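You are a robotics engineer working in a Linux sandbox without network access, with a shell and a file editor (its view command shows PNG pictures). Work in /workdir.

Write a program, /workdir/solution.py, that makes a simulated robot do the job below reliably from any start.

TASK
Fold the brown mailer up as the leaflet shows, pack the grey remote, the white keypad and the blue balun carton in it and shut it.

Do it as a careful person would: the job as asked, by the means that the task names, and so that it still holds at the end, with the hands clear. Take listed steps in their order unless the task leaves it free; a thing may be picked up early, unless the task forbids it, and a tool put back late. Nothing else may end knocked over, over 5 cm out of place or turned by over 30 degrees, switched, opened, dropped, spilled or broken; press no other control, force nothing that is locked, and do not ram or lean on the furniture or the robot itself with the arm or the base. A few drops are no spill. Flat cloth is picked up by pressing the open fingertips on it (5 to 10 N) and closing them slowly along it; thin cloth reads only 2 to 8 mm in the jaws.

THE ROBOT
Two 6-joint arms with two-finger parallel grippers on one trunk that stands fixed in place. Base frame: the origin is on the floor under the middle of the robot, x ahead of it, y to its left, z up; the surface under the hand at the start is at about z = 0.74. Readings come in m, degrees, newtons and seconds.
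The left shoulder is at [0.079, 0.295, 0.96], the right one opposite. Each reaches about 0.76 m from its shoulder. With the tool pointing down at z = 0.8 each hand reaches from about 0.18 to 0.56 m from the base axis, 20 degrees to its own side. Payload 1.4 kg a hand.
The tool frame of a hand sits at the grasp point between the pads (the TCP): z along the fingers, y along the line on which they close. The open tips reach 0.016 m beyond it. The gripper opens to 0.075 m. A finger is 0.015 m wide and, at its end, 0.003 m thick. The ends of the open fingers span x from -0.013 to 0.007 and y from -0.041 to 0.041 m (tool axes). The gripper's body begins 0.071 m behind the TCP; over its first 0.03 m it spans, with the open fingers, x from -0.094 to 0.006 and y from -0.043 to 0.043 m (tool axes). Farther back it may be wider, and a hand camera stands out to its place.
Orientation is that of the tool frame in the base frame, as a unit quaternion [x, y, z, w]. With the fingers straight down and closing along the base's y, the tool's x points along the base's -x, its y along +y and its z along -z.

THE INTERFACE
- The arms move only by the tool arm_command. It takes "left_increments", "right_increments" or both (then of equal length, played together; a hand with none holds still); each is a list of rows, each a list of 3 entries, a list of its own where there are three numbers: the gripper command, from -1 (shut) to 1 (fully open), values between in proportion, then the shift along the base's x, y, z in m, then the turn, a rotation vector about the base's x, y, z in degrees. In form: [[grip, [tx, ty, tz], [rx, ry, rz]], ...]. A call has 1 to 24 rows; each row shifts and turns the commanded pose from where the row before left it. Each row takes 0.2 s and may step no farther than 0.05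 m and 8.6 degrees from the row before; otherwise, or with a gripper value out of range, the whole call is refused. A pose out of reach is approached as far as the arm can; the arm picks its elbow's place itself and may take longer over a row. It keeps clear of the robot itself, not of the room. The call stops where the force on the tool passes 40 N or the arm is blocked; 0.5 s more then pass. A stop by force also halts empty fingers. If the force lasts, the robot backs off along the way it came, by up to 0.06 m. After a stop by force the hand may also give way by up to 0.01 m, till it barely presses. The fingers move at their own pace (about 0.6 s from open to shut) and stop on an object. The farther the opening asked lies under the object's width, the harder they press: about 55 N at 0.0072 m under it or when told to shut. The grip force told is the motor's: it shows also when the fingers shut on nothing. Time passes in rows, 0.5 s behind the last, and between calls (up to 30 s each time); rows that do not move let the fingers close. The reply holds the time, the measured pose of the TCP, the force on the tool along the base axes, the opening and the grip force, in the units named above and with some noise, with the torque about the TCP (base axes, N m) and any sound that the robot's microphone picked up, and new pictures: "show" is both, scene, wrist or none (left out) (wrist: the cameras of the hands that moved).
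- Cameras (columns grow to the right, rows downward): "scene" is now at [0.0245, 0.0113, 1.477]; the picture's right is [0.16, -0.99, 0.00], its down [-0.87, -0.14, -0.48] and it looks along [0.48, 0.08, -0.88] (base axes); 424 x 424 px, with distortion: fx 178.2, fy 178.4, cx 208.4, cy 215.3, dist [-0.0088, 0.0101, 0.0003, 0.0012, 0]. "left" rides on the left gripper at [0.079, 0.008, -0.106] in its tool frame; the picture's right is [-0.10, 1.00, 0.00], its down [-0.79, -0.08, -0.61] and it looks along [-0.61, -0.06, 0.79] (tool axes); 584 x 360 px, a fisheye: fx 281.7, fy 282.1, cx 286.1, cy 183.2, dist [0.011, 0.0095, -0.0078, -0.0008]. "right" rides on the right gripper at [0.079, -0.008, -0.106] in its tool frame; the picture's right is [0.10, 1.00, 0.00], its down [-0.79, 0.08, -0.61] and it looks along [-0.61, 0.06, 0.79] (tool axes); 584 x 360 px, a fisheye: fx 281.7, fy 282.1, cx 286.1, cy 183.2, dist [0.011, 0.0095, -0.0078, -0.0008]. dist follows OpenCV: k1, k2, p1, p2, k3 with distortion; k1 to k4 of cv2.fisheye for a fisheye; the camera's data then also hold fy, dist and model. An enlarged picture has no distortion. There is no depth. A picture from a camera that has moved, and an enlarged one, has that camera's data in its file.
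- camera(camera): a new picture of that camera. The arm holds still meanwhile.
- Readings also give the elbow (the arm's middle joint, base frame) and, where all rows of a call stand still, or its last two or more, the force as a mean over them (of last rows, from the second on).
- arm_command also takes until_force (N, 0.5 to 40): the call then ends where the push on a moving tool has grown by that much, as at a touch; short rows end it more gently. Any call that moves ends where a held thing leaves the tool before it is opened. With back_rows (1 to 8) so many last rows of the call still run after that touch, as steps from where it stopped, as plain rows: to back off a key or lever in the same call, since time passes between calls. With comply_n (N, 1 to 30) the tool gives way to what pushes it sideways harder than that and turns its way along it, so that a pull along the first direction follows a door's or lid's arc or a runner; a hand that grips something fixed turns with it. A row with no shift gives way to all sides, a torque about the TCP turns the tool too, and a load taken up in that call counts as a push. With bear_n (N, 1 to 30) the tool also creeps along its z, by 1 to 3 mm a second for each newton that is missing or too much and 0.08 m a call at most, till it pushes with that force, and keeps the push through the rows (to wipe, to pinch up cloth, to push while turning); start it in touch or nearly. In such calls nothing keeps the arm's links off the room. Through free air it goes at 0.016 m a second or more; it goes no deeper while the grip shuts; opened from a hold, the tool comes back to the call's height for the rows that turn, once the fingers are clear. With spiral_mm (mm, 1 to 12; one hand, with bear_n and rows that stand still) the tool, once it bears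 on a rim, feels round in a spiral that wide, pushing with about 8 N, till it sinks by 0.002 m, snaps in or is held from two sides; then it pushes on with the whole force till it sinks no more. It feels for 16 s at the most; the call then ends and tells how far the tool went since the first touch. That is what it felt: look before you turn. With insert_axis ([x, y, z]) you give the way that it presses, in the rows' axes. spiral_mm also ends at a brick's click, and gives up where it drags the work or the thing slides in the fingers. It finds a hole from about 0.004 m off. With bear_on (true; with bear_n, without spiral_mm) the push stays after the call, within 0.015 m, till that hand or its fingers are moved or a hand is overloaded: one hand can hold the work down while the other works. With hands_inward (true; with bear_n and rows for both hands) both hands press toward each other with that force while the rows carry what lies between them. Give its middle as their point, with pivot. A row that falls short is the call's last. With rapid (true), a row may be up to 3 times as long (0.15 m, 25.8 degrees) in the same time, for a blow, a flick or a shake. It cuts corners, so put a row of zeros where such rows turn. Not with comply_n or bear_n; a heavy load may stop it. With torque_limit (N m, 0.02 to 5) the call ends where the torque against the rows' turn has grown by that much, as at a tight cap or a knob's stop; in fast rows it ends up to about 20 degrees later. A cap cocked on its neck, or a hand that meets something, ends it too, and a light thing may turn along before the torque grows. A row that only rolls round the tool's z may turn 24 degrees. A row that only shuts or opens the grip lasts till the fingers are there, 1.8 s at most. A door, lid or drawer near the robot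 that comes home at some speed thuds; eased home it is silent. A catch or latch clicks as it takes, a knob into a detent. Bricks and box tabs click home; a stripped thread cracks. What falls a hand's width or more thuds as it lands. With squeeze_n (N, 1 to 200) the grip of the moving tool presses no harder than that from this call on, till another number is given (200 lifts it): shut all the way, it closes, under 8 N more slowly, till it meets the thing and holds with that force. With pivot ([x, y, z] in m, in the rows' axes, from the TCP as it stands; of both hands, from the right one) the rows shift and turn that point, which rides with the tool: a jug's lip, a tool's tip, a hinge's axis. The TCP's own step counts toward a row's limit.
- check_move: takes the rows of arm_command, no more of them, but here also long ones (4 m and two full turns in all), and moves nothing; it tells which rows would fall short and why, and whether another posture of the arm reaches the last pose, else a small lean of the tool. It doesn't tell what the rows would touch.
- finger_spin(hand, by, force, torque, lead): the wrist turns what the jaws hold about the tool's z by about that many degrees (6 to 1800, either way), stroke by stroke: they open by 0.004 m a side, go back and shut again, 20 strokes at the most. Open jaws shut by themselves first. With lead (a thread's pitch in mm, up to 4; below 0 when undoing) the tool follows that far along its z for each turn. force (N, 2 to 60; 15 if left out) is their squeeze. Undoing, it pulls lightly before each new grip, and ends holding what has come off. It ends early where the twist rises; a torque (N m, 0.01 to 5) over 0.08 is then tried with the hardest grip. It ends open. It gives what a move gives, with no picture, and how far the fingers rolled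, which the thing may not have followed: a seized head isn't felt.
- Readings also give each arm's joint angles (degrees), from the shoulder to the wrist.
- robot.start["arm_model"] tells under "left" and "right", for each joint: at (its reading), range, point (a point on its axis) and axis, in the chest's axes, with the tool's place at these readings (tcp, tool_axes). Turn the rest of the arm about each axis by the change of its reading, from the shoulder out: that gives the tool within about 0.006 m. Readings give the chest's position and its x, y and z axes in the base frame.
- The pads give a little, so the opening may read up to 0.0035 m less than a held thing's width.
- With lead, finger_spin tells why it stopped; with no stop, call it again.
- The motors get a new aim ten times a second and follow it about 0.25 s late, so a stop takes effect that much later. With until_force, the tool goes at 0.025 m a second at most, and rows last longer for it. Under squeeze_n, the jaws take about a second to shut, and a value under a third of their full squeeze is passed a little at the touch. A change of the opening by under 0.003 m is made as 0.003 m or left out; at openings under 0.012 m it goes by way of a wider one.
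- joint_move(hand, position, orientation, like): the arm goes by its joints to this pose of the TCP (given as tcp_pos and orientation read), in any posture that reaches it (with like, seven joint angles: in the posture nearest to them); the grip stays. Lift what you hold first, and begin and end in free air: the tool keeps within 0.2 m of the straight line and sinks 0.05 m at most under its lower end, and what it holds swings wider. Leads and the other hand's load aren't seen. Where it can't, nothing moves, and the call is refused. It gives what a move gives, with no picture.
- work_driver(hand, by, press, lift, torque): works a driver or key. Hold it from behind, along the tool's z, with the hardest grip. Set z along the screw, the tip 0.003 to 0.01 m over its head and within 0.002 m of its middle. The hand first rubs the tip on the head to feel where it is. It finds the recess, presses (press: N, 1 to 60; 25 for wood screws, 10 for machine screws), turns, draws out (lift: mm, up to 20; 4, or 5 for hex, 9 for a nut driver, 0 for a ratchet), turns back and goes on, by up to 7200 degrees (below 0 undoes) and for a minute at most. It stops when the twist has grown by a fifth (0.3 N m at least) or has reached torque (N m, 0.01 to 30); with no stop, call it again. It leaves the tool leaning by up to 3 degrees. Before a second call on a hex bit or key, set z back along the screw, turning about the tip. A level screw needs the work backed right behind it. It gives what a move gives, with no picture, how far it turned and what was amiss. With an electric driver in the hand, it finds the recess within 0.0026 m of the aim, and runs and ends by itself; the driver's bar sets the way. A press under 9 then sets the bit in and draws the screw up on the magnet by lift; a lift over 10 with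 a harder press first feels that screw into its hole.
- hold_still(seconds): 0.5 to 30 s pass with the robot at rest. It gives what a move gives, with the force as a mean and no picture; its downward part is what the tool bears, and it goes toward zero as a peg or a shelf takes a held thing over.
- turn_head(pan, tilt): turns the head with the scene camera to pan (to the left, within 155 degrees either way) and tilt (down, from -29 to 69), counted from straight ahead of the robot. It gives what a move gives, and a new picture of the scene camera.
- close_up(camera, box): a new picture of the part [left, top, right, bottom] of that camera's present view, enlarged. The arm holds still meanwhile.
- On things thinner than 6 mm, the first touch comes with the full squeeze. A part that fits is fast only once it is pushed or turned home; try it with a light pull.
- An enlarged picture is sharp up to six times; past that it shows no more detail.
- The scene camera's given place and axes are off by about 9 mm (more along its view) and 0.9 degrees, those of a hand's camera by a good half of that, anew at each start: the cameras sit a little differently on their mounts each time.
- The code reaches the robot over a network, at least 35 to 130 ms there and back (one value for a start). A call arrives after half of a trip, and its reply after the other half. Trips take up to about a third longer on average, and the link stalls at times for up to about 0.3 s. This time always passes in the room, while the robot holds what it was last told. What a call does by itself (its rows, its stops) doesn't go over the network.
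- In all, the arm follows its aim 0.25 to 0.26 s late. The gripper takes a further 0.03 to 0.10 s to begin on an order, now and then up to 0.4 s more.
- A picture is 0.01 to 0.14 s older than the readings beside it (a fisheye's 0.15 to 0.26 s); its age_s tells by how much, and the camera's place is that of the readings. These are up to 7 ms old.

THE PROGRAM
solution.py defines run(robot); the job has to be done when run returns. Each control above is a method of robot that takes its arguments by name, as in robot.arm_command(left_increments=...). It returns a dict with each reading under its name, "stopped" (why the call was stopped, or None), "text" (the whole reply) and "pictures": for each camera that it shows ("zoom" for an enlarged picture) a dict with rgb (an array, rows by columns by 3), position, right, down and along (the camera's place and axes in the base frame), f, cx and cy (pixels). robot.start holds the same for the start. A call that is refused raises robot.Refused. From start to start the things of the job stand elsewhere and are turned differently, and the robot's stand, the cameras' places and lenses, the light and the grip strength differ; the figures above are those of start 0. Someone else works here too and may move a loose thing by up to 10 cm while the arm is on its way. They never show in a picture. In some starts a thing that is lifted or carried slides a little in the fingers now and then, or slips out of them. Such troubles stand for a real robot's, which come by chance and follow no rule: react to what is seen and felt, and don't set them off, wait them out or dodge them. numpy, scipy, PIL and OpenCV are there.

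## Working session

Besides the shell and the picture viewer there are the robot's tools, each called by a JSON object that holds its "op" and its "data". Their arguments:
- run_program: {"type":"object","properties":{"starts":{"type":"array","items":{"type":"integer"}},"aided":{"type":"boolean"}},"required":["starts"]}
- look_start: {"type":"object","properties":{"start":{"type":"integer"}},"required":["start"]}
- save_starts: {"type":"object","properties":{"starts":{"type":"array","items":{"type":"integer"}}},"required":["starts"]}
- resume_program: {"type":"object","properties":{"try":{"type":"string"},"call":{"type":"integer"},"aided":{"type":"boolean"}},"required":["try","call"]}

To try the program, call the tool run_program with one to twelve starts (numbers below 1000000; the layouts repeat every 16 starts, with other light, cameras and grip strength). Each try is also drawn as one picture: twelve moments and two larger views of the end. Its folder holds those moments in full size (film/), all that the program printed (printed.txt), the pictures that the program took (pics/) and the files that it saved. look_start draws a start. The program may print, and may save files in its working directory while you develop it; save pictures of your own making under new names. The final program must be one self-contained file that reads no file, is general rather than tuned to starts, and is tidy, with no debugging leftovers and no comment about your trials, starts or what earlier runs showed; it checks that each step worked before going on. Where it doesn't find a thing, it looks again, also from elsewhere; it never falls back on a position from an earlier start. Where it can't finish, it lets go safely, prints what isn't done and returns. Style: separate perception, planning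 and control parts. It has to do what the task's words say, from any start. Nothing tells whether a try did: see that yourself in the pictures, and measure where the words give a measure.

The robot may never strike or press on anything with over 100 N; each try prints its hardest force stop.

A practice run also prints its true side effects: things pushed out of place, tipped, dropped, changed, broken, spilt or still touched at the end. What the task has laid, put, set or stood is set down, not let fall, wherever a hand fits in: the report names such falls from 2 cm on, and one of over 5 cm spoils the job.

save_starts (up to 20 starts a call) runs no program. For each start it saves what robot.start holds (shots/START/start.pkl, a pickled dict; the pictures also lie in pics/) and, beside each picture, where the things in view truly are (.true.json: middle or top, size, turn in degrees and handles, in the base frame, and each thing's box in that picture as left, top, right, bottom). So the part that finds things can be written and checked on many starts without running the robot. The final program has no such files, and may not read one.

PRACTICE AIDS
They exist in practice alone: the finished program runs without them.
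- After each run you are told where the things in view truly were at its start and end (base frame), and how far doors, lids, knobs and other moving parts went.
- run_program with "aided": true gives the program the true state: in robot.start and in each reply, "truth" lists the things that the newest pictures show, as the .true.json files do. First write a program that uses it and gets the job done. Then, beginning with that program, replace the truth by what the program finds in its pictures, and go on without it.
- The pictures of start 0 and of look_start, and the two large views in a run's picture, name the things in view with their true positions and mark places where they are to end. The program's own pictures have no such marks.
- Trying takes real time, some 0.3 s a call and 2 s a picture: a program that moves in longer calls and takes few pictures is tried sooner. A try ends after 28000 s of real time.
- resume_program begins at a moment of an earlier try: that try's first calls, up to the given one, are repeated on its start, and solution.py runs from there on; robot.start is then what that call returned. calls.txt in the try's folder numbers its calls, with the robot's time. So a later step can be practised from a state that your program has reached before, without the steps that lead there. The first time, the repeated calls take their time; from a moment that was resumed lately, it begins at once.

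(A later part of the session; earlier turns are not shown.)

```bash
cd /workdir; cat src/a_geom.py src/b_model.py src/e_control.py
```

```text
import re

import cv2
import numpy as np
from scipy.sparse.csgraph import dijkstra
from scipy.spatial import ConvexHull, cKDTree
from scipy.spatial.transform import Rotation

# ---------------------------------------------------------------------------
# Geometry. Lengths are millimetres and angles degrees throughout.
# ---------------------------------------------------------------------------

SIDES = (1, -1)
HAND_NAME = {1: 'right', -1: 'left'}
UP = np.array([0.0, 0.0, 1.0])
TABLE_Z = 740.0


def sin(a):
    return np.sin(np.radians(a))


def cos(a):
    return np.cos(np.radians(a))


def atan2(y, x):
    return np.degrees(np.arctan2(y, x))


def wrap(a, period=360.0):
    return (a + period / 2) % period - period / 2


def vec(*xs):
    return np.array(xs, float)


def norm(v):
    return float(np.linalg.norm(v))


def unit(v):
    return np.asarray(v, float) / norm(v)


def turn(rotation_vector):
    return cv2.Rodrigues(np.radians(np.asarray(rotation_vector, float)))[0]


def turn_z(a):
    return turn((0, 0, a))


def turn_vector(matrix):
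    return Rotation.from_matrix(matrix).as_rotvec(degrees=True)


class Pose:
    """A rigid placement: rotation R and position p."""

    def __init__(self, R=None, p=(0, 0, 0)):
        self.R = np.eye(3) if R is None else R
        self.p = np.array(p, float)

    def __matmul__(self, other):
        return Pose(self.R @ other.R, self.R @ other.p + self.p)

    def __call__(self, points):
        return np.asarray(points, float) @ self.R.T + self.p

    def inverse(self):
        return Pose(self.R.T, -self.R.T @ self.p)

    def shifted(self, offset):
        return Pose(self.R, self.p + offset)

    @property
    def yaw(self):
        return atan2(self.R[1, 0], self.R[0, 0])


def nudged(pose, change):
    """A pose shifted and turned in its own axes."""
    return pose @ Pose(turn(change[3:6]), change[:3])


def flat_pose(x, y, yaw, z=TABLE_Z):
    return Pose(turn_z(yaw), (x, y, z))


def pointing(azimuth, tilt, roll=0.0):
    """Tool axes with the fingers leaning by tilt toward azimuth; at roll 0 the camera trails."""
    z = vec(cos(azimuth) * sin(tilt), sin(azimuth) * sin(tilt), -cos(tilt))
    x = vec(-cos(azimuth) * cos(tilt), -sin(azimuth) * cos(tilt), -sin(tilt))
    return np.column_stack([x, np.cross(z, x), z]) @ turn_z(roll)


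# ---------------------------------------------------------------------------
# The arms
# ---------------------------------------------------------------------------

JOINT_RANGE = np.array([[-148, 173], [-88, 118], [2, 175], [-88, 88], [2, 178], [-118, 118]], float)
UPPER_ARM, FOREARM, FOREARM_KINK, WRIST_LINK = 264.0, 252.3, 13.76, 73.7
WRIST_IN_TOOL = vec(-44.0, 0.0, -166.4)
TIP = 16.0
OPEN = 75.0


def shoulder(side):
    return vec(60.0, -300.0 * side, 960.0)


def joints_for(side, tool):
    """Joint angles that reach a tool pose, or point at it where the arm is too short."""
    reach = tool(WRIST_IN_TOOL) - shoulder(side)
    heading = atan2(reach[1], reach[0])
    out, across = vec(cos(heading), sin(heading), 0), vec(-sin(heading), cos(heading), 0)
    x, z = tool.R[:, 0], tool.R[:, 2]
    pitch = atan2(z @ out, z[2]) % 360
    link = out * sin(pitch) + UP * cos(pitch)
    reach = reach - WRIST_LINK * link
    r, h = reach @ out - 20.0, reach[2]
    c = (r * r + h * h - UPPER_ARM ** 2 - FOREARM ** 2) / (2 * UPPER_ARM * FOREARM)
    bend = np.degrees(np.arccos(np.clip(c, -1, 1)))
    q2 = atan2(r, h) - atan2(FOREARM * sin(bend), UPPER_ARM + FOREARM * cos(bend))
    q3 = bend + FOREARM_KINK
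    x0 = np.cross(across, link)
    return vec(side * heading, q2, q3, pitch - q2 - q3, 90 - side * np.degrees(np.arcsin(z @ across)),
               side * atan2(np.cross(x0, x) @ z, x0 @ x))


def arm_shape(side, q):
    """Tool pose and the chain (shoulder, elbow, forearm end, wrist) for joint angles q."""
    heading, pitch = side * q[0], q[1] + q[2] + q[3]
    out, across = vec(cos(heading), sin(heading), 0), vec(-sin(heading), cos(heading), 0)
    chain = [shoulder(side) + 20.0 * out]
    for length, a in ((UPPER_ARM, q[1]), (FOREARM, q[1] + q[2] - FOREARM_KINK), (WRIST_LINK, pitch)):
        chain.append(chain[-1] + length * (out * sin(a) + UP * cos(a)))
    link = out * sin(pitch) + UP * cos(pitch)
    swing = side * (90 - q[4])
    z, x = link * cos(swing) + across * sin(swing), np.cross(across, link)
    R = np.column_stack([x, np.cross(z, x), z]) @ turn_z(side * q[5])
    return Pose(R, chain[-1] - R @ WRIST_IN_TOOL), np.array(chain)


def joint_margin(side, tool):
    """Degrees left to the nearest joint limit; a nearly straight elbow counts as a limit."""
    q = joints_for(side, tool)
    return min(np.minimum(q - JOINT_RANGE[:, 0], JOINT_RANGE[:, 1] - q).min(), q[2] - FOREARM_KINK - 12)


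JOINT_GIVE = np.degrees(1 / vec(350, 400, 550, 35, 17, 11))
HAND_SAG = vec(0, -0.05, -0.03, -0.5, -0.85, -0.2)
HAND_MIDDLE = vec(-25, 0, -120)


def joint_torques(side, q, point, force):
    """Torques (N m) with which the joints press a point of the tool with a force (N)."""
    tool, chain = arm_shape(side, q)
    across = vec(-sin(side * q[0]), cos(side * q[0]), 0)
    axes = [side * UP, across, across, across, side * np.cross(across, unit(chain[3] - chain[2])), side * tool.R[:, 2]]
    origins = np.array([shoulder(side), *chain, chain[3]])
    return np.cross(axes, tool(point) - origins) @ np.asarray(force, float) / 1000


def bent(side, tool, change):
    """A tool pose after its joints have turned by change(joint angles)."""
    q = joints_for(side, tool)
    before, after = arm_shape(side, q)[0], arm_shape(side, q + change(q))[0]
    return Pose(after.R @ before.R.T @ tool.R, tool.p + after.p - before.p)


def leaning(side, tool, force, point=(0, 0, TIP)):
    """The pose to command so that a point of the tool, blocked where it is, presses with this force (N)."""
    return bent(side, tool, lambda q: JOINT_GIVE * joint_torques(side, q, point, force))


class ArmErrors:
    """How an arm differs from its readings: offsets of its joints, sag of its wrist and the set of its shoulder."""

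    def __init__(self, side, offsets=np.zeros(6), stand=Pose()):
        self.side, self.offsets, self.stand = side, offsets, stand

    def _joints(self, q):
        return self.offsets + HAND_SAG * joint_torques(self.side, q, HAND_MIDDLE, 9.81 * UP)

    def true(self, read):
        return self.stand @ bent(self.side, read, self._joints)

    def read(self, true):
        return bent(self.side, self.stand.inverse() @ true, lambda q: -self._joints(q - self._joints(q)))


FINGER_BALLS = np.array([(0, 2, 8, 9), (-10, 4, -12, 15), (-8, 8, -38, 16), (-38, 6, -42, 16), (-70, 6, -60, 16)], float)
PALM_BALLS = np.array([(x, y, -80, 17) for x in (-80, -45, -10) for y in (-35, 35)]
                      + [(-45, 0, -105, 33), (35, 0, -125, 14), (82, 0, -120, 28), (-44, 0, -166, 42)], float)


def arm_balls(side, tool, gap=0.0):
    """Balls (middle and radius) that cover the fingers, the hand, the wrist's motor and the forearm."""
    q = joints_for(side, tool)
    _, elbow, bend, wrist = arm_shape(side, q)[1]
    finger = FINGER_BALLS + (0, gap / 2, 0, 0)
    hand = np.vstack([finger, finger * (1, -1, 1, 1), PALM_BALLS])
    motor = wrist - 45 * np.cross(vec(-sin(side * q[0]), cos(side * q[0]), 0), unit(wrist - bend))
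    arm = [(*motor, 40)] + [(*(bend + t * (elbow - bend)), 42) for t in (0, 0.25, 0.5, 0.75, 1)]
    return np.vstack([np.column_stack([tool(hand[:, :3]), hand[:, 3]]), arm])


def body_clearance(balls):
    """Room between an arm's balls and the robot's own plate and shoulders."""
    x, y, z, radius = balls[:-3].T
    plate = np.stack([x - 170, z - 868], -1)
    plate = np.linalg.norm(np.maximum(plate, 0), axis=-1) + np.minimum(plate.max(-1), 0)
    shoulders = np.linalg.norm([x - 15, np.abs(y) - 300, np.maximum(z - 950, 0)], axis=0) - 111
    return (np.minimum(plate, shoulders) - radius).min()


def between(side, a, b, stride, swing_stride):
    """Poses from a to b in even steps. Wide turns follow the joints, so that they stay within range."""
    swing = turn_vector(b.R @ a.R.T)
    qa, qb = joints_for(side, a), joints_for(side, b)
    n = max(1, int(np.ceil(max(norm(b.p - a.p) / stride, norm(swing) / swing_stride) - 1e-6)))
    while True:
        steps = np.arange(1, n + 1) / n
        turns = [arm_shape(side, qa + t * (qb - qa))[0].R if norm(swing) > 30 else turn(t * swing) @ a.R for t in steps]
        turns[-1] = b.R
        widest = max(norm(turn_vector(v @ u.T)) for u, v in zip([a.R] + turns, turns))
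        if widest <= swing_stride + 0.1 or n > 80:
            return [Pose(R, a.p + t * (b.p - a.p)) for R, t in zip(turns, steps)]
        n += 1


# ---------------------------------------------------------------------------
# The mailer. Its frame lies on the table under the middle of its floor: x to the right, y toward the lid.
# Every panel is given where it lies in the flat blank; a fold is 0 when flat and 90 when the mailer is shut.
# ---------------------------------------------------------------------------

CARD = 3.0
HALF_WIDTH, HALF_DEPTH = 98.3, 56.5
LID_HINGE, LID_LENGTH = vec(0, 56.5, 68.4), 109.4


def spoke(angle):
    """A direction in the mailer's y-z plane: up at 0, toward the front at 90."""
    return vec(0, -sin(angle), cos(angle))


def arc(x, y, radius, angles):
    return [(x + radius * cos(a), y + radius * sin(a)) for a in angles]


def mirrored(points):
    return [(-x, y) for x, y in reversed(points)]


def make_panels():
    """name: (parent, point on the crease, axis of the fold, anticlockwise outline)."""
    middle = {
        'floor': (None, 0, [(98.3, -56.5), (98.3, 56.5)]),
        'front': ('floor', -56.5, arc(0, -123, 11, (80, 50, 25, 0)) + [(94.8, -123), (94.8, -56.5)]),
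        'back': ('floor', 56.5, [(94.8, 56.5), (94.8, 123.4)]),
        'lid': ('back', 123.4, [(87.1, 123.4), (87.1, 232.8)]),
        'tuck': ('lid', 232.8, [(82.3, 232.8)] + arc(62.3, 273.8, 20, (0, 22, 45, 68, 90)))}
    right = {
        'front ear': ('front', 94.8, [(94.8, -121), (121, -120), (146.5, -107), (146.5, -63), (143, -59.5), (94.8, -59.5)]),
        'back ear': ('back', 94.8, [(94.8, 59.5), (143, 59.5), (146.5, 63), (146.5, 107), (121, 120), (94.8, 121)]),
        'wing': ('lid', 87.1, [(87.1, 126.5), (100, 128.5), (113, 135.5), (128, 151), (144.5, 174), (144.5, 208), (87.1, 227)]),
        'outer': ('floor', 98.3, [(98.3, -57.5), (165.3, -57.5), (165.3, 57.5), (98.3, 57.5)]),
        'top': ('outer', 165.3, [(165.3, -53.6), (172.2, -53.6), (172.2, 53.6), (165.3, 53.6)]),
        'inner': ('top', 172.2, [(172.2, -53.6), (237, -50.7), (237, 50.7), (172.2, 53.6)])}
    panels = {name: (parent, vec(0, y, CARD / 2), vec(np.sign(y), 0, 0), np.array(half + mirrored(half)))
              for name, (parent, y, half) in middle.items()}
    for side in SIDES:
        for name, (parent, x, outline) in right.items():
            panels[name, side] = ((parent, side) if parent in right else parent, vec(side * x, 0, CARD / 2), vec(0, -side, 0),
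                                  np.array(outline if side > 0 else mirrored(outline)))
    return panels


PANELS = make_panels()


def panel_frames(place, folds):
    """Where each panel is when the floor lies at place and the creases are folded so far."""
    frames = {}
    for name, (parent, crease, axis, _) in PANELS.items():
        if parent is None:
            frames[name] = place
        else:
            R = turn(axis * folds.get(name, 0.0))
            frames[name] = frames[parent] @ Pose(R, crease - R @ crease)
    return frames


def mailer_corners(place, folds):
    return np.vstack([frame(np.column_stack([outline, np.full(len(outline), CARD / 2)]))
                      for frame, (_, _, _, outline) in zip(panel_frames(place, folds).values(), PANELS.values())])


def blank_outlines(place):
    return [place(np.column_stack([outline, np.zeros(len(outline))])) for _, _, _, outline in PANELS.values()]


# ---------------------------------------------------------------------------
# The items, in the order of packing, with their length and width
# ---------------------------------------------------------------------------

ITEMS = {'remote': (118.0, 42.0), 'keypad': (88.0, 42.0), 'balun carton': (76.0, 50.0)}
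ITEM_HEIGHT = 16.0


def item_corners(item):
    return np.array([(1, 1, 0), (-1, 1, 0), (-1, -1, 0), (1, -1, 0)]) * (*ITEMS[item], 0) / 2


# ---------------------------------------------------------------------------
# Control
# ---------------------------------------------------------------------------

ROW_TIME, ROWS_PER_CALL, ROW_TURN = 0.2, 24, 7.2
FAST, SLOW, CREEP = 200.0, 60.0, 25.0
FRICTION_LAG = vec(0.05, 0.22, 0.15, 0.57, 0.45, 0.47)
ARM_SAG = 2.0 * UP


class Arms:
    """Drives both arms to true poses: it allows for their calibration, their sag and their joints' friction."""

    def __init__(self, robot):
        self.robot = robot
        self.reading = robot.start
        self.errors = {s: ArmErrors(s) for s in SIDES}
        self.lead = {s: np.zeros(6) for s in SIDES}
        self.opening = {s: self.gap(s) if self.gap(s) > 4 else 0.0 for s in SIDES}
        self.aim, self.sent, self.clicks = {}, {}, 0
        for side in SIDES:
            self.take_stock(side)

    def read_tool(self, side):
        name = HAND_NAME[side]
        return Pose(Rotation.from_quat(self.reading[name + '_orientation']).as_matrix(),
                    1000 * np.array(self.reading[name + '_tcp_pos']))

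    def tool(self, side):
        return self.errors[side].true(self.read_tool(side))

    def gap(self, side):
        return 1000 * self.reading[HAND_NAME[side] + '_finger_gap']

    def force(self, side):
        return np.array(self.reading[HAND_NAME[side] + '_ft_force'])

    def wait(self, seconds):
        self._note(self.robot.hold_still(seconds=seconds))

    def _note(self, reading):
        self.reading = reading
        self.clicks += 'click' in reading.get('heard', '')

    def _command(self, side, read):
        return bent(side, read, lambda q: self.lead[side]).shifted(ARM_SAG)

    def take_stock(self, side):
        """Works out from a resting, free hand what it was last told."""
        self.aim[side], self.sent[side] = self.tool(side), self._command(side, self.read_tool(side))

    def _steps(self, side, path, speed):
        """Pose and opening for each row of a path of poses; a plain number in it sets the opening from there on."""
        steps, at, opening = [], self.aim[side], self.opening[side]
        for item in path:
            if isinstance(item, Pose):
                steps, at = steps + [(pose, opening) for pose in between(side, at, item, speed * ROW_TIME, ROW_TURN)], item
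            else:
                opening = float(item)
        return steps if isinstance(path[-1], Pose) else steps + [(at, opening)]

    def _row(self, side, pose, opening):
        shift = swing = np.zeros(3)
        if pose is not self.aim[side]:
            before, after = self.errors[side].read(self.aim[side]), self.errors[side].read(pose)
            travel = joints_for(side, after) - joints_for(side, before)
            self.lead[side] = np.clip(self.lead[side] + 3 * travel, -FRICTION_LAG, FRICTION_LAG)
            last, command = self.sent[side], self._command(side, after)
            shift, swing = command.p - last.p, turn_vector(command.R @ last.R.T)
            shift, swing = shift / max(1, norm(shift) / 49.5), swing / max(1, norm(swing) / 8.5)
            self.aim[side], self.sent[side] = pose, Pose(turn(swing) @ last.R, last.p + shift)
        self.opening[side] = opening
        return [min(1.0, 2 * opening / OPEN - 1), (shift / 1000).tolist(), swing.tolist()]

    def move_both(self, paths, speed=FAST, holding=False, **options):
        """Plays a path for each hand. False where a touch that was asked for ended it; any other stop is a setback.
        Card that slides off a finger is no reason to stop, unless the hand is holding something."""
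        steps = {s: self._steps(s, path, speed) for s, path in paths.items()}
        length, done = max(len(own) for own in steps.values()), 0
        steps = {s: own + own[-1:] * (length - len(own)) for s, own in steps.items()}
        while done < length:
            rows = {HAND_NAME[s] + '_increments': [self._row(s, *step) for step in own[done:done + ROWS_PER_CALL]]
                    for s, own in steps.items()}
            self._note(self.robot.arm_command(show='none', **rows, **options))
            stop = self.reading['stopped']
            for side in steps:
                if stop or any(key.startswith(HAND_NAME[side] + ' hand out of reach') for key in self.reading):
                    self.aim[side], self.sent[side] = self.tool(side), self.read_tool(side)
            if not stop:
                done += ROWS_PER_CALL
                continue
            slip = re.search(r'row (\d+).*left the tool', stop)
            if 'until_force' in options and not slip:
                return False
            if holding or not slip:
                raise Setback(stop)
            done += max(1, min(int(slip.group(1)), length - done - 1))
        return True

    def move(self, side, *path, speed=FAST, **options):
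        return self.move_both({side: path}, speed, **options)

    def follow(self, side, *path, speed=SLOW, **options):
        return self.move_both({side: path}, speed, **options)

    def shift(self, side, offset, **options):
        return self.follow(side, self.aim[side].shifted(offset), **options)

    def settle(self, side, tolerance=1.5, tries=2):
        """Corrects a free hand until it rests where it aims."""
        goal = self.aim[side]
        for _ in range(tries):
            self.wait(0.5)
            if norm(goal.p - self.tool(side).p) < tolerance:
                return
            self.take_stock(side)
            self.follow(side, goal)

    def touch(self, side, depth, force=9):
        """Lowers the hand until it meets something."""
        return not self.shift(side, -UP * depth, speed=CREEP, until_force=force)
```

```bash
cd /workdir; cat src/d1_routes.py src/d2_table_moves.py src/d3_fold_poses.py
```

```text
# ---------------------------------------------------------------------------
# Planning: ways through free air
# ---------------------------------------------------------------------------

DOWN = pointing(0, 0)
SAFE = 25.0


def rest_pose(side):
    return Pose(DOWN, (300, -330 * side, 930))


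def aside_pose(side):
    return Pose(DOWN, (240, -480 * side, 960))


def mailer_points(place, folds):
    """Points all over the mailer."""
    points = []
    for frame, bounds, (_, _, _, outline) in zip(panel_frames(place, folds).values(), PANEL_BOUNDS, PANELS.values()):
        grid = np.stack(np.meshgrid(*(np.linspace(a, b, 2 + int((b - a) / 12)) for a, b in zip(outline.min(0), outline.max(0)))), -1).reshape(-1, 2)
        grid = np.vstack([grid[(grid @ bounds[:, :2].T + bounds[:, 2]).max(1) < 0.1], outline])
        points.append(frame(np.column_stack([grid, np.full(len(grid), CARD / 2)])))
    return np.vstack(points)


def fence_points(plan, free):
    """Whatever stands behind the free part of the table may be tall: points of a fence along there."""
    columns = [j for j in range(0, free.shape[1], 4) if free[:, j].sum() * plan.cell > 200]
    feet = [plan.xy[np.flatnonzero(free[:, j])[-1], j] for j in columns]
    return np.array([(max(x, 620), y, z) for x, y in feet for z in np.arange(TABLE_Z, TABLE_Z + 300, 20)])


class Room:
    """What one arm has to keep clear of: the table, points of things on it, the other arm and the robot itself."""

    def __init__(self, side, gap, points, other_arm):
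        self.side, self.gap, self.things, self.other_arm = side, gap, cKDTree(points), other_arm

    def clearance(self, tool):
        balls = arm_balls(self.side, tool, self.gap)
        middles, radii = balls[:, :3], balls[:, 3]
        apart = np.linalg.norm(middles[:, None] - self.other_arm[:, :3], axis=2) - self.other_arm[:, 3]
        nearest = np.min([self.things.query(middles)[0], middles[:, 2] - TABLE_Z, apart.min(1) - 10], axis=0)
        return min((nearest - radii).min(), body_clearance(balls), 6 * joint_margin(self.side, tool))

    def route(self, start, goal):
        """Poses that lead from start to goal by the shortest way that is about as clear as its ends allow."""
        rest, outward = rest_pose(self.side), vec(-0.4, -self.side, 0.3)
        stops = [start, goal, rest]
        for end in (start, goal):
            stops += [end.shifted(70 * UP), end.shifted(-70 * end.R[:, 2]), end.shifted(90 * outward),
                      Pose(end.R, rest.p), Pose(end.R, vec(340, end.p[1], 900))]
        room = [min(SAFE, self.clearance(pose)) for pose in stops]
        ends = {0: room[0], 1: room[1]}

        def cost(i, j):
            a, b = stops[i], stops[j]
            length = norm(b.p - a.p) + 2 * norm(turn_vector(b.R @ a.R.T)) + 40
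            if checked.get((i, j)) is None:
                return length
            return length + checked[i, j]

        def crowding(i, j):
            poses = between(self.side, stops[i], stops[j], 20, 10)
            total = 0.0
            for pose in poses:
                allowed = min([SAFE] + [c + 0.2 * norm(pose.p - stops[k].p) for k, c in ends.items()])
                total += 5 * max(0.0, allowed - self.clearance(pose)) ** 2
            return total

        checked = {}
        while True:
            costs = np.array([[cost(i, j) if i != j else 0 for j in range(len(stops))] for i in range(len(stops))])
            came_from, way = dijkstra(costs, indices=0, return_predecessors=True)[1], [1]
            while way[0] != 0:
                way.insert(0, came_from[way[0]])
            fresh = [leg for leg in zip(way, way[1:]) if leg not in checked]
            if not fresh:
                return [stops[i] for i in way[1:]]
            checked.update({leg: crowding(*leg) for leg in fresh})


def viewpoints(room, mount, target, count):
    """Tool poses, as different in their joints as can be, from which a hand's camera looks at a target."""
    poses = []
    for azimuth in range(0, 360, 30):
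        for tilt in (8, 22, 36, 50):
            for roll in range(0, 360, 30):
                R = pointing(azimuth, tilt, roll)
                sight = R @ mount.R[:, 2]
                tool = Pose(R, target - 330 * sight - R @ mount.p)
                if sight[2] < -0.7 and tool.p[2] > 830 and tool.p[0] < 520 and joint_margin(room.side, tool) > 12:
                    poses += [tool] if room.clearance(tool) > 35 else []
    joints = np.array([joints_for(room.side, pose) for pose in poses]) * (2, 2, 2, 1.5, 1.5, 1)
    chosen = [np.linalg.norm(joints - joints.mean(0), axis=1).argmin()]
    while len(chosen) < count:
        chosen.append(np.linalg.norm(joints[:, None] - joints[chosen], axis=2).min(1).argmax())
    return [poses[i] for i in sorted(chosen, key=lambda i: joints[i, 5])]


# ---------------------------------------------------------------------------
# Planning: moving the blank and the items about the table
# ---------------------------------------------------------------------------

WALLS_PLACE = flat_pose(446, 15, -66)
SIDES_PLACE = flat_pose(400, -10, -90)
TURNING_POINT = vec(390, 30, TABLE_Z)
BLANK_MIDDLE = vec(0, 20, 0)
FINGERTIP = vec(0, 0, TIP)


def packing_place(front_edge):
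    return flat_pose(np.clip(front_edge + 80, 385, 410), -10, -90)


def blank_is_placed(place):
    return norm(WALLS_PLACE.p - place.p) < 14 and abs(wrap(WALLS_PLACE.yaw - place.yaw)) < 5


def drag_stroke(place):
    """Shift and turn for the blank's next stroke. Wide turns are made in the middle of the table, where there is room."""
    swing, middle = wrap(WALLS_PLACE.yaw - place.yaw), place(BLANK_MIDDLE)
    shift = (TURNING_POINT if abs(swing) > 35 else WALLS_PLACE(BLANK_MIDDLE)) - middle
    if abs(swing) > 35 and norm(shift) > 70:
        swing = 0.0
    share = 1 / max(1, np.hypot(norm(shift) / 85, swing / 33))
    return share * shift * (1, 1, 0), share * swing


def dragged(place, shift, swing):
    middle = place(BLANK_MIDDLE)
    return Pose(turn_z(swing), middle + shift) @ place.shifted(-middle)


def on_card(points):
    """Whether all these points of the mailer's frame lie well on the flat blank."""
    round_them = (points[:, None, :2] + 14 * np.array([(1, 0), (-1, 0), (0, 1), (0, -1)])).reshape(-1, 2)
    return np.any([(round_them @ bounds[:, :2].T + bounds[:, 2]).max(1) < 3 for bounds in PANEL_BOUNDS], 0).all()


def pressing_path(side, points):
    """Poses that take the shut fingertips through points, as upright as the arm allows, and how much room that leaves."""
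    heading = atan2(*(points[-1] - shoulder(side))[1::-1])
    options = []
    for tilt in (0, 12, 24, 36, 48, -12):
        R = pointing(heading, tilt, 0.6 * heading * -1) if tilt else DOWN
        poses = [Pose(R, point - R @ FINGERTIP) for point in points]
        room = min(min(2 * joint_margin(side, pose), body_clearance(arm_balls(side, pose))) for pose in poses)
        options.append((poses, min(room, 25) - 0.2 * abs(tilt)))
    return max(options, key=lambda option: option[1])


def drag_paths(place, shift, swing, gain):
    """Each hand's path for a stroke. The fingers bend and slip, so they go farther than the blank by gain and a bit."""
    gain += 8 / (norm(shift) + 1.5 * abs(swing))
    options, times = [], 0.5 + gain * np.linspace(-0.5, 0.5, 4)
    for offset in (0, -35, 35, -70, 70):
        paths, room = {}, []
        for side in SIDES:
            arm = vec(offset, -85 * side, CARD)
            points = [place(BLANK_MIDDLE) + t * shift + turn_z(swing * (t - 0.5)) @ arm for t in times]
            ends = [place.inverse()(points[0]), dragged(place, shift, swing).inverse()(points[-1])]
            paths[side], own = pressing_path(side, points)
            room.append(own - 50 * (not on_card(np.array(ends))))
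        options.append((paths, min(room) - 0.05 * abs(offset)))
    return max(options, key=lambda option: option[1])[0]


def work_area(plan, place):
    """The cells of the table's plan that the mailer and the hands need, from the blank's present place on."""
    def patch(at, left, right, near, far):
        return at([(left, near, 0), (right, near, 0), (right, far, 0), (left, far, 0)])

    outlines = blank_outlines(place) + blank_outlines(WALLS_PLACE)
    while not blank_is_placed(place):
        place = dragged(place, *(part / 2 for part in drag_stroke(place)))
        outlines += blank_outlines(place)
    outlines += [patch(WALLS_PLACE, 45, 85, -150, -120), patch(WALLS_PLACE, -190, -140, 160, 190),
                 patch(SIDES_PLACE, -275, 275, -50, 50), patch(SIDES_PLACE, -150, 150, -100, 100)]
    area = np.zeros(plan.light.shape, np.uint8)
    for outline in outlines:
        cv2.fillConvexPoly(area, np.round((outline[:, :2] - plan.low) / plan.cell).astype(np.int32)[:, ::-1].copy(), 1)
    return cv2.dilate(area, plan.disc(26)) > 0


def footprint(item, margin=0.0):
    """Points of an item's outline and inside, in its own frame."""
    length, width = np.array(ITEMS[item]) / 2 + margin
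    return np.array([(x, y, 0) for x in np.linspace(-length, length, 9) for y in np.linspace(-width, width, 5)])


def grips(pitches):
    """Tool poses in an item's frame that take it across its width, with the fingertips just over what it lies on."""
    for pitch in pitches:
        for flip in (0, 180):
            R = turn_z(flip) @ turn((0, pitch, 0)) @ DOWN
            yield Pose(R, 9.5 * UP - R @ (0, 0, TIP - 5)), pitch


def grip_room(room, tool):
    """How easily an arm comes down to a pose at an item; under 0 it cannot."""
    return min(room.clearance(tool.shifted(45 * UP)) - 4, 4 * joint_margin(room.side, tool), 2 * body_clearance(arm_balls(room.side, tool, OPEN)),
               4 * joint_margin(room.side, tool.shifted(90 * UP)), 20)


def best_grip(room, place, pitches=(0,)):
    """The best grip on an item at place, or None."""
    score, grip = max(((grip_room(room, place @ grip) - 0.25 * abs(pitch), grip) for grip, pitch in grips(pitches)), key=lambda pair: pair[0])
    return grip if score > 4 else None


def stowing_place(rooms, grip, item, plan, allowed, near):
    """A place for an item within the allowed cells where the first arm can put it down and the last can take it again."""
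    space = cv2.distanceTransform(allowed.astype(np.uint8), cv2.DIST_L2, 5) * plan.cell
    middles, options = plan.xy[::3, ::3][allowed[::3, ::3]], []
    for yaw in range(0, 360, 15):
        points = middles[:, None] + (footprint(item) @ turn_z(yaw).T)[:, :2]
        clear = space[plan.cells(points)].min(1)
        scores = 6 * np.minimum(clear, 16) - np.linalg.norm(middles - near, axis=1)
        options += [(score, *middle, yaw) for score, middle in zip(scores[clear > 4], middles[clear > 4])]
    for _, x, y, yaw in sorted(options, reverse=True)[:1500]:
        place = flat_pose(x, y, yaw)
        if joint_margin(rooms[0].side, place @ grip) > 6 and grip_room(rooms[0], place @ grip) > 14 and best_grip(rooms[-1], place):
            return place
    return None


# ---------------------------------------------------------------------------
# Planning: the hands' poses at the mailer. They are given for the right hand; the left one's are their mirror images.
# A force (N) is what the finger is to press with: the soft arm is aimed that much beyond the card.
# ---------------------------------------------------------------------------

def leaned(R, to_front, to_right):
    return turn((0, to_right, 0)) @ turn((to_front, 0, 0)) @ R


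def blended(first, second, share):
    return turn(np.clip(share, 0, 1) * turn_vector(second @ first.T)) @ first


HOLDS = {'back panel': ((15, 92), 60, leaned(pointing(150, 0), 0, 25), 26),
         'floor, clear of the front': ((45, 18), 60, leaned(pointing(110, 0), 0, 15), 28),
         'floor, clear of the lid': ((30, -8), 110, leaned(pointing(180, 0), 10, 8), 24),
         'side flap': ((185, 0), 90, leaned(pointing(90, 0), 18, 20), 24)}
ROLL_PATH = [(150, 100, 45, 69, 20), (105, 110, 45, 69, 20), (75, 104, 45, 69, 20), (53, 84, 45, 65, 20), (50, 66, 26, 55, 25),
             (54, 46, 12, 46, 30), (62, 26, -4, 41, 35), (70, 21, -12, 39, 38), (76, 21, -10, 32, 40), (81, 21, -7, 25, 40),
             (86, 21, -4, 17, 40), (89, 21, 0, 12, 40)]


class Poses:
    def __init__(self, side, place, folds):
        self.side, self.place, self.folds = side, place, folds
        self.mirror = vec(side, 1, 1)
        self.lid = panel_frames(place, folds)['lid']

    def tip(self, jaw):
        return vec(0, jaw * self.side, TIP)

    def where(self, tool, jaw=0.0, frame=None):
        """The place of a fingertip, in the terms of at()."""
        return self.mirror * (frame or self.place).inverse()(tool(self.tip(jaw)))

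    def at(self, point, R, jaw=0.0, force=None, frame=None):
        """The pose that puts the tip of the finger that stands at jaw on the tool's y on a point."""
        frame, R = frame or self.place, self.mirror[:, None] * R * (1, self.side, 1)
        tool = frame @ Pose(R, self.mirror * point - R @ self.tip(jaw))
        return tool if force is None else leaning(self.side, tool, frame.R @ (self.mirror * force), self.tip(jaw))

    def peel(self, point, tilt, force=None):
        """One of the open fingers against the front edge of the blank."""
        return self.at(point, leaned(pointing(90, tilt, -90), 0, 8), OPEN / 2, force)

    def front(self, angle, radius=47, force=0, rise=0, x=72):
        """Opening and pose with one finger under the front wall and the other over it."""
        gap = np.interp(angle, (60, 148), (55, 35))
        R = blended(pointing(105, 50, -90), leaned(pointing(90, 0, -90), np.interp(angle, (70, 148), (20, 0)), 20), (angle - 10) / 60)
        push = spoke(-angle)
        point = vec(x, -HALF_DEPTH, 1.5 + rise) + radius * spoke(90 - angle) - 2 * push
        return gap, self.at(point, R, gap / 2, force * push)

    def under_lid(self, angle, force=0, x=68, lower=0):
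        """The open fingers round the lid's edge while the back wall rises."""
        push, z = spoke(angle), pointing(180 - np.interp(angle, (16, 60, 100), (12, -5, -12)), 60)[:, 2]
        y = unit(push - z * (push @ z))
        below = max(2, z @ push / z[0] * (87 - x)) + lower
        point = vec(x, HALF_DEPTH, 0) + 122 * spoke(angle - 90) - below * push
        return self.at(point, np.column_stack([np.cross(y, z), y, z]), -30, force * push)

    def behind_lid(self, angle, force=0, x=72, off=0):
        """The shut fingers behind the lid while the back wall is bent on past upright."""
        azimuth, tilt, behind = (np.interp(angle, (55, 75, 100, 145), values)
                                 for values in ((202, 208, 205, 200), (58, 55, 50, 45), (8, 5, 5, 5)))
        point = vec(x, HALF_DEPTH, 0) + 118 * spoke(angle - 90) - (behind + off) * spoke(angle)
        return self.at(point, pointing(azimuth, tilt, 90), force=force * spoke(angle))

    def behind_wing(self, angle, force=0, x=122, off=6):
        """The shut fingers behind the flat wing, to set the back wall upright."""
        point = vec(x, HALF_DEPTH, 0) + 135 * spoke(angle - 90) - off * spoke(angle)
        return self.at(point, pointing(170, 45), force=force * spoke(angle))

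    def front_wall(self, angle=89, rise=0, x=35):
        """The fingers astride the front wall."""
        R = leaned(pointing(180, 38), 90 - angle, 0)
        return self.at(vec(x, -HALF_DEPTH, 1.5 + rise) + 36 * spoke(90 - angle) + TIP * R[:, 2], R)

    def tipped(self, angle):
        """The mailer's place when this hand rolls it onto its own side's edge, so that the other side lifts."""
        edge = Pose(None, (self.side * HALF_WIDTH, 0, 0))
        return self.place @ edge @ Pose(turn((0, self.side * angle, 0))) @ edge.inverse()

    def ear(self, wall, angle, force=0, radius=36, off=6):
        """The shut fingers behind the ear of the front or back wall."""
        end, upright, height = (1, 86, 20) if wall == 'back' else (-1, 88, 28)
        up, inward, right = vec(0, end * cos(upright), sin(upright)), vec(0, -end * sin(upright), cos(upright)), vec(1, 0, 0)
        push = inward * cos(angle) - right * sin(angle)
        point = vec(94.8, end * HALF_DEPTH, 1.5) + height * up + radius * (right * cos(angle) + inward * sin(angle)) - off * push
        if wall == 'back':
            R = pointing(np.interp(angle, (0, 60, 100, 148), (190, 160, 132, 120)), np.interp(angle, (0, 148), (50, 40)), 90)
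        else:
            R = leaned(pointing(15, 0), np.interp(angle, (0, 90, 148), (20, 5, -8)), 20)
        return self.at(point, R, force=force * push)

    def flap(self, x, z, to_right=50, force=None):
        """The shut fingers at the side flap."""
        return self.at(vec(x, -12, z), leaned(pointing(90, 0), 20, to_right), force=force)

    def outer_wall(self, angle, force=3):
        push = vec(-sin(angle), 0, cos(angle))
        return self.flap(HALF_WIDTH + 52 * cos(angle) + 4 * sin(angle), 1.5 + 52 * sin(angle) - 3 * cos(angle), force=force * push)

    def roll(self, x, z, to_right, gap, to_front, force=None):
        """Opening and pose with the inner finger on the side flap, to roll it over the ears."""
        point = vec(x, np.interp(to_front, (20, 40, 50), (-12, 20, 32)), z)
        return gap, self.at(point, leaned(pointing(90, 0), to_front, to_right), gap / 2, force)

    def packing(self, z, x=0, y=6):
        """The hand with an item lengthwise over the mailer; it leans away from the upright lid."""
        R = leaned(pointing(180, 0), 14, 0)
        return self.at(vec(x, y, z) + TIP * R[:, 2], R)

    def lid_edge(self, x, along, inward, gap, slant, out=0, force=None):
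        """Opening and pose with the fingers in the lid's plane, astride it; along and inward count from its hinge."""
        z, across = vec(-sin(slant), -cos(slant), 0), vec(cos(slant), -sin(slant), 0)
        point = vec(x, 123.4 + along, 1.5 + inward) - out * z
        return gap, self.at(point, np.column_stack([across, np.cross(z, across), z]), gap / 2, force, self.lid)

    def tuck(self, angle, force):
        push = spoke(angle)
        _, along, inward = 48 * spoke(angle - 90) - 2 * push
        return self.lid_edge(25, LID_LENGTH + along, inward, 56, 50, force=force * push)

    def wing(self, angle, force=0, radius=35, off=5):
        """The shut fingers behind the lid's wing."""
        lid, push = self.place.inverse() @ self.lid, vec(-sin(angle), 0, cos(angle))
        point = vec(87.1, 178.4, 1.5) + radius * vec(cos(angle), 0, sin(angle)) - off * push
        R = pointing(np.interp(angle, (0, 60, 100, 170), (185, 168, 150, 128)), np.interp(angle, (0, 100, 170), (55, 64, 70)), 90)
        return self.at(lid(point), R, force=force * lid.R @ push)

    def lid_corner(self, angle, down=0, forward=0, gap=18, rise=0, behind=0, to_front=None):
        """Opening and pose with the fingers astride the corner of lid and tuck, as the lid comes down."""
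        to_front = np.interp(angle, (0, 55, 68, 90), (-12, 12, 12, -6)) if to_front is None else to_front
        from_corner = 17 * sin(90 - to_front + angle - 68) / sin(68)
        point = LID_HINGE + (5, behind + 1.5, rise + 2) + (110.5 - from_corner) * spoke(angle) + 1.5 * spoke(angle - 90)
        R = leaned(pointing(180, 35), to_front, 0)
        return gap, self.at(point, R, np.sign(R[1, 1]) * gap / 2, vec(0, -forward, -down))

    def on_lid(self, angle, force=0, down=0, along=62, off=3):
        """The shut fingers on the outside of the lid."""
        point = LID_HINGE + along * spoke(angle) + off * spoke(angle - 90)
        R = leaned(pointing(180, 30), np.interp(angle, (30, 90), (-5, 5)), 0)
        return self.at(point, R, force=force * spoke(angle + 90) - down * UP)

    def on_tuck(self, lid, tuck, force=0, off=3):
        """The shut fingers on the outside of the tuck."""
        point = LID_HINGE + LID_LENGTH * spoke(lid) + 40 * spoke(lid + tuck) + off * spoke(lid + tuck - 90)
        return self.at(point, pointing(140, 55, 90), force=force * spoke(lid + tuck + 90))
```

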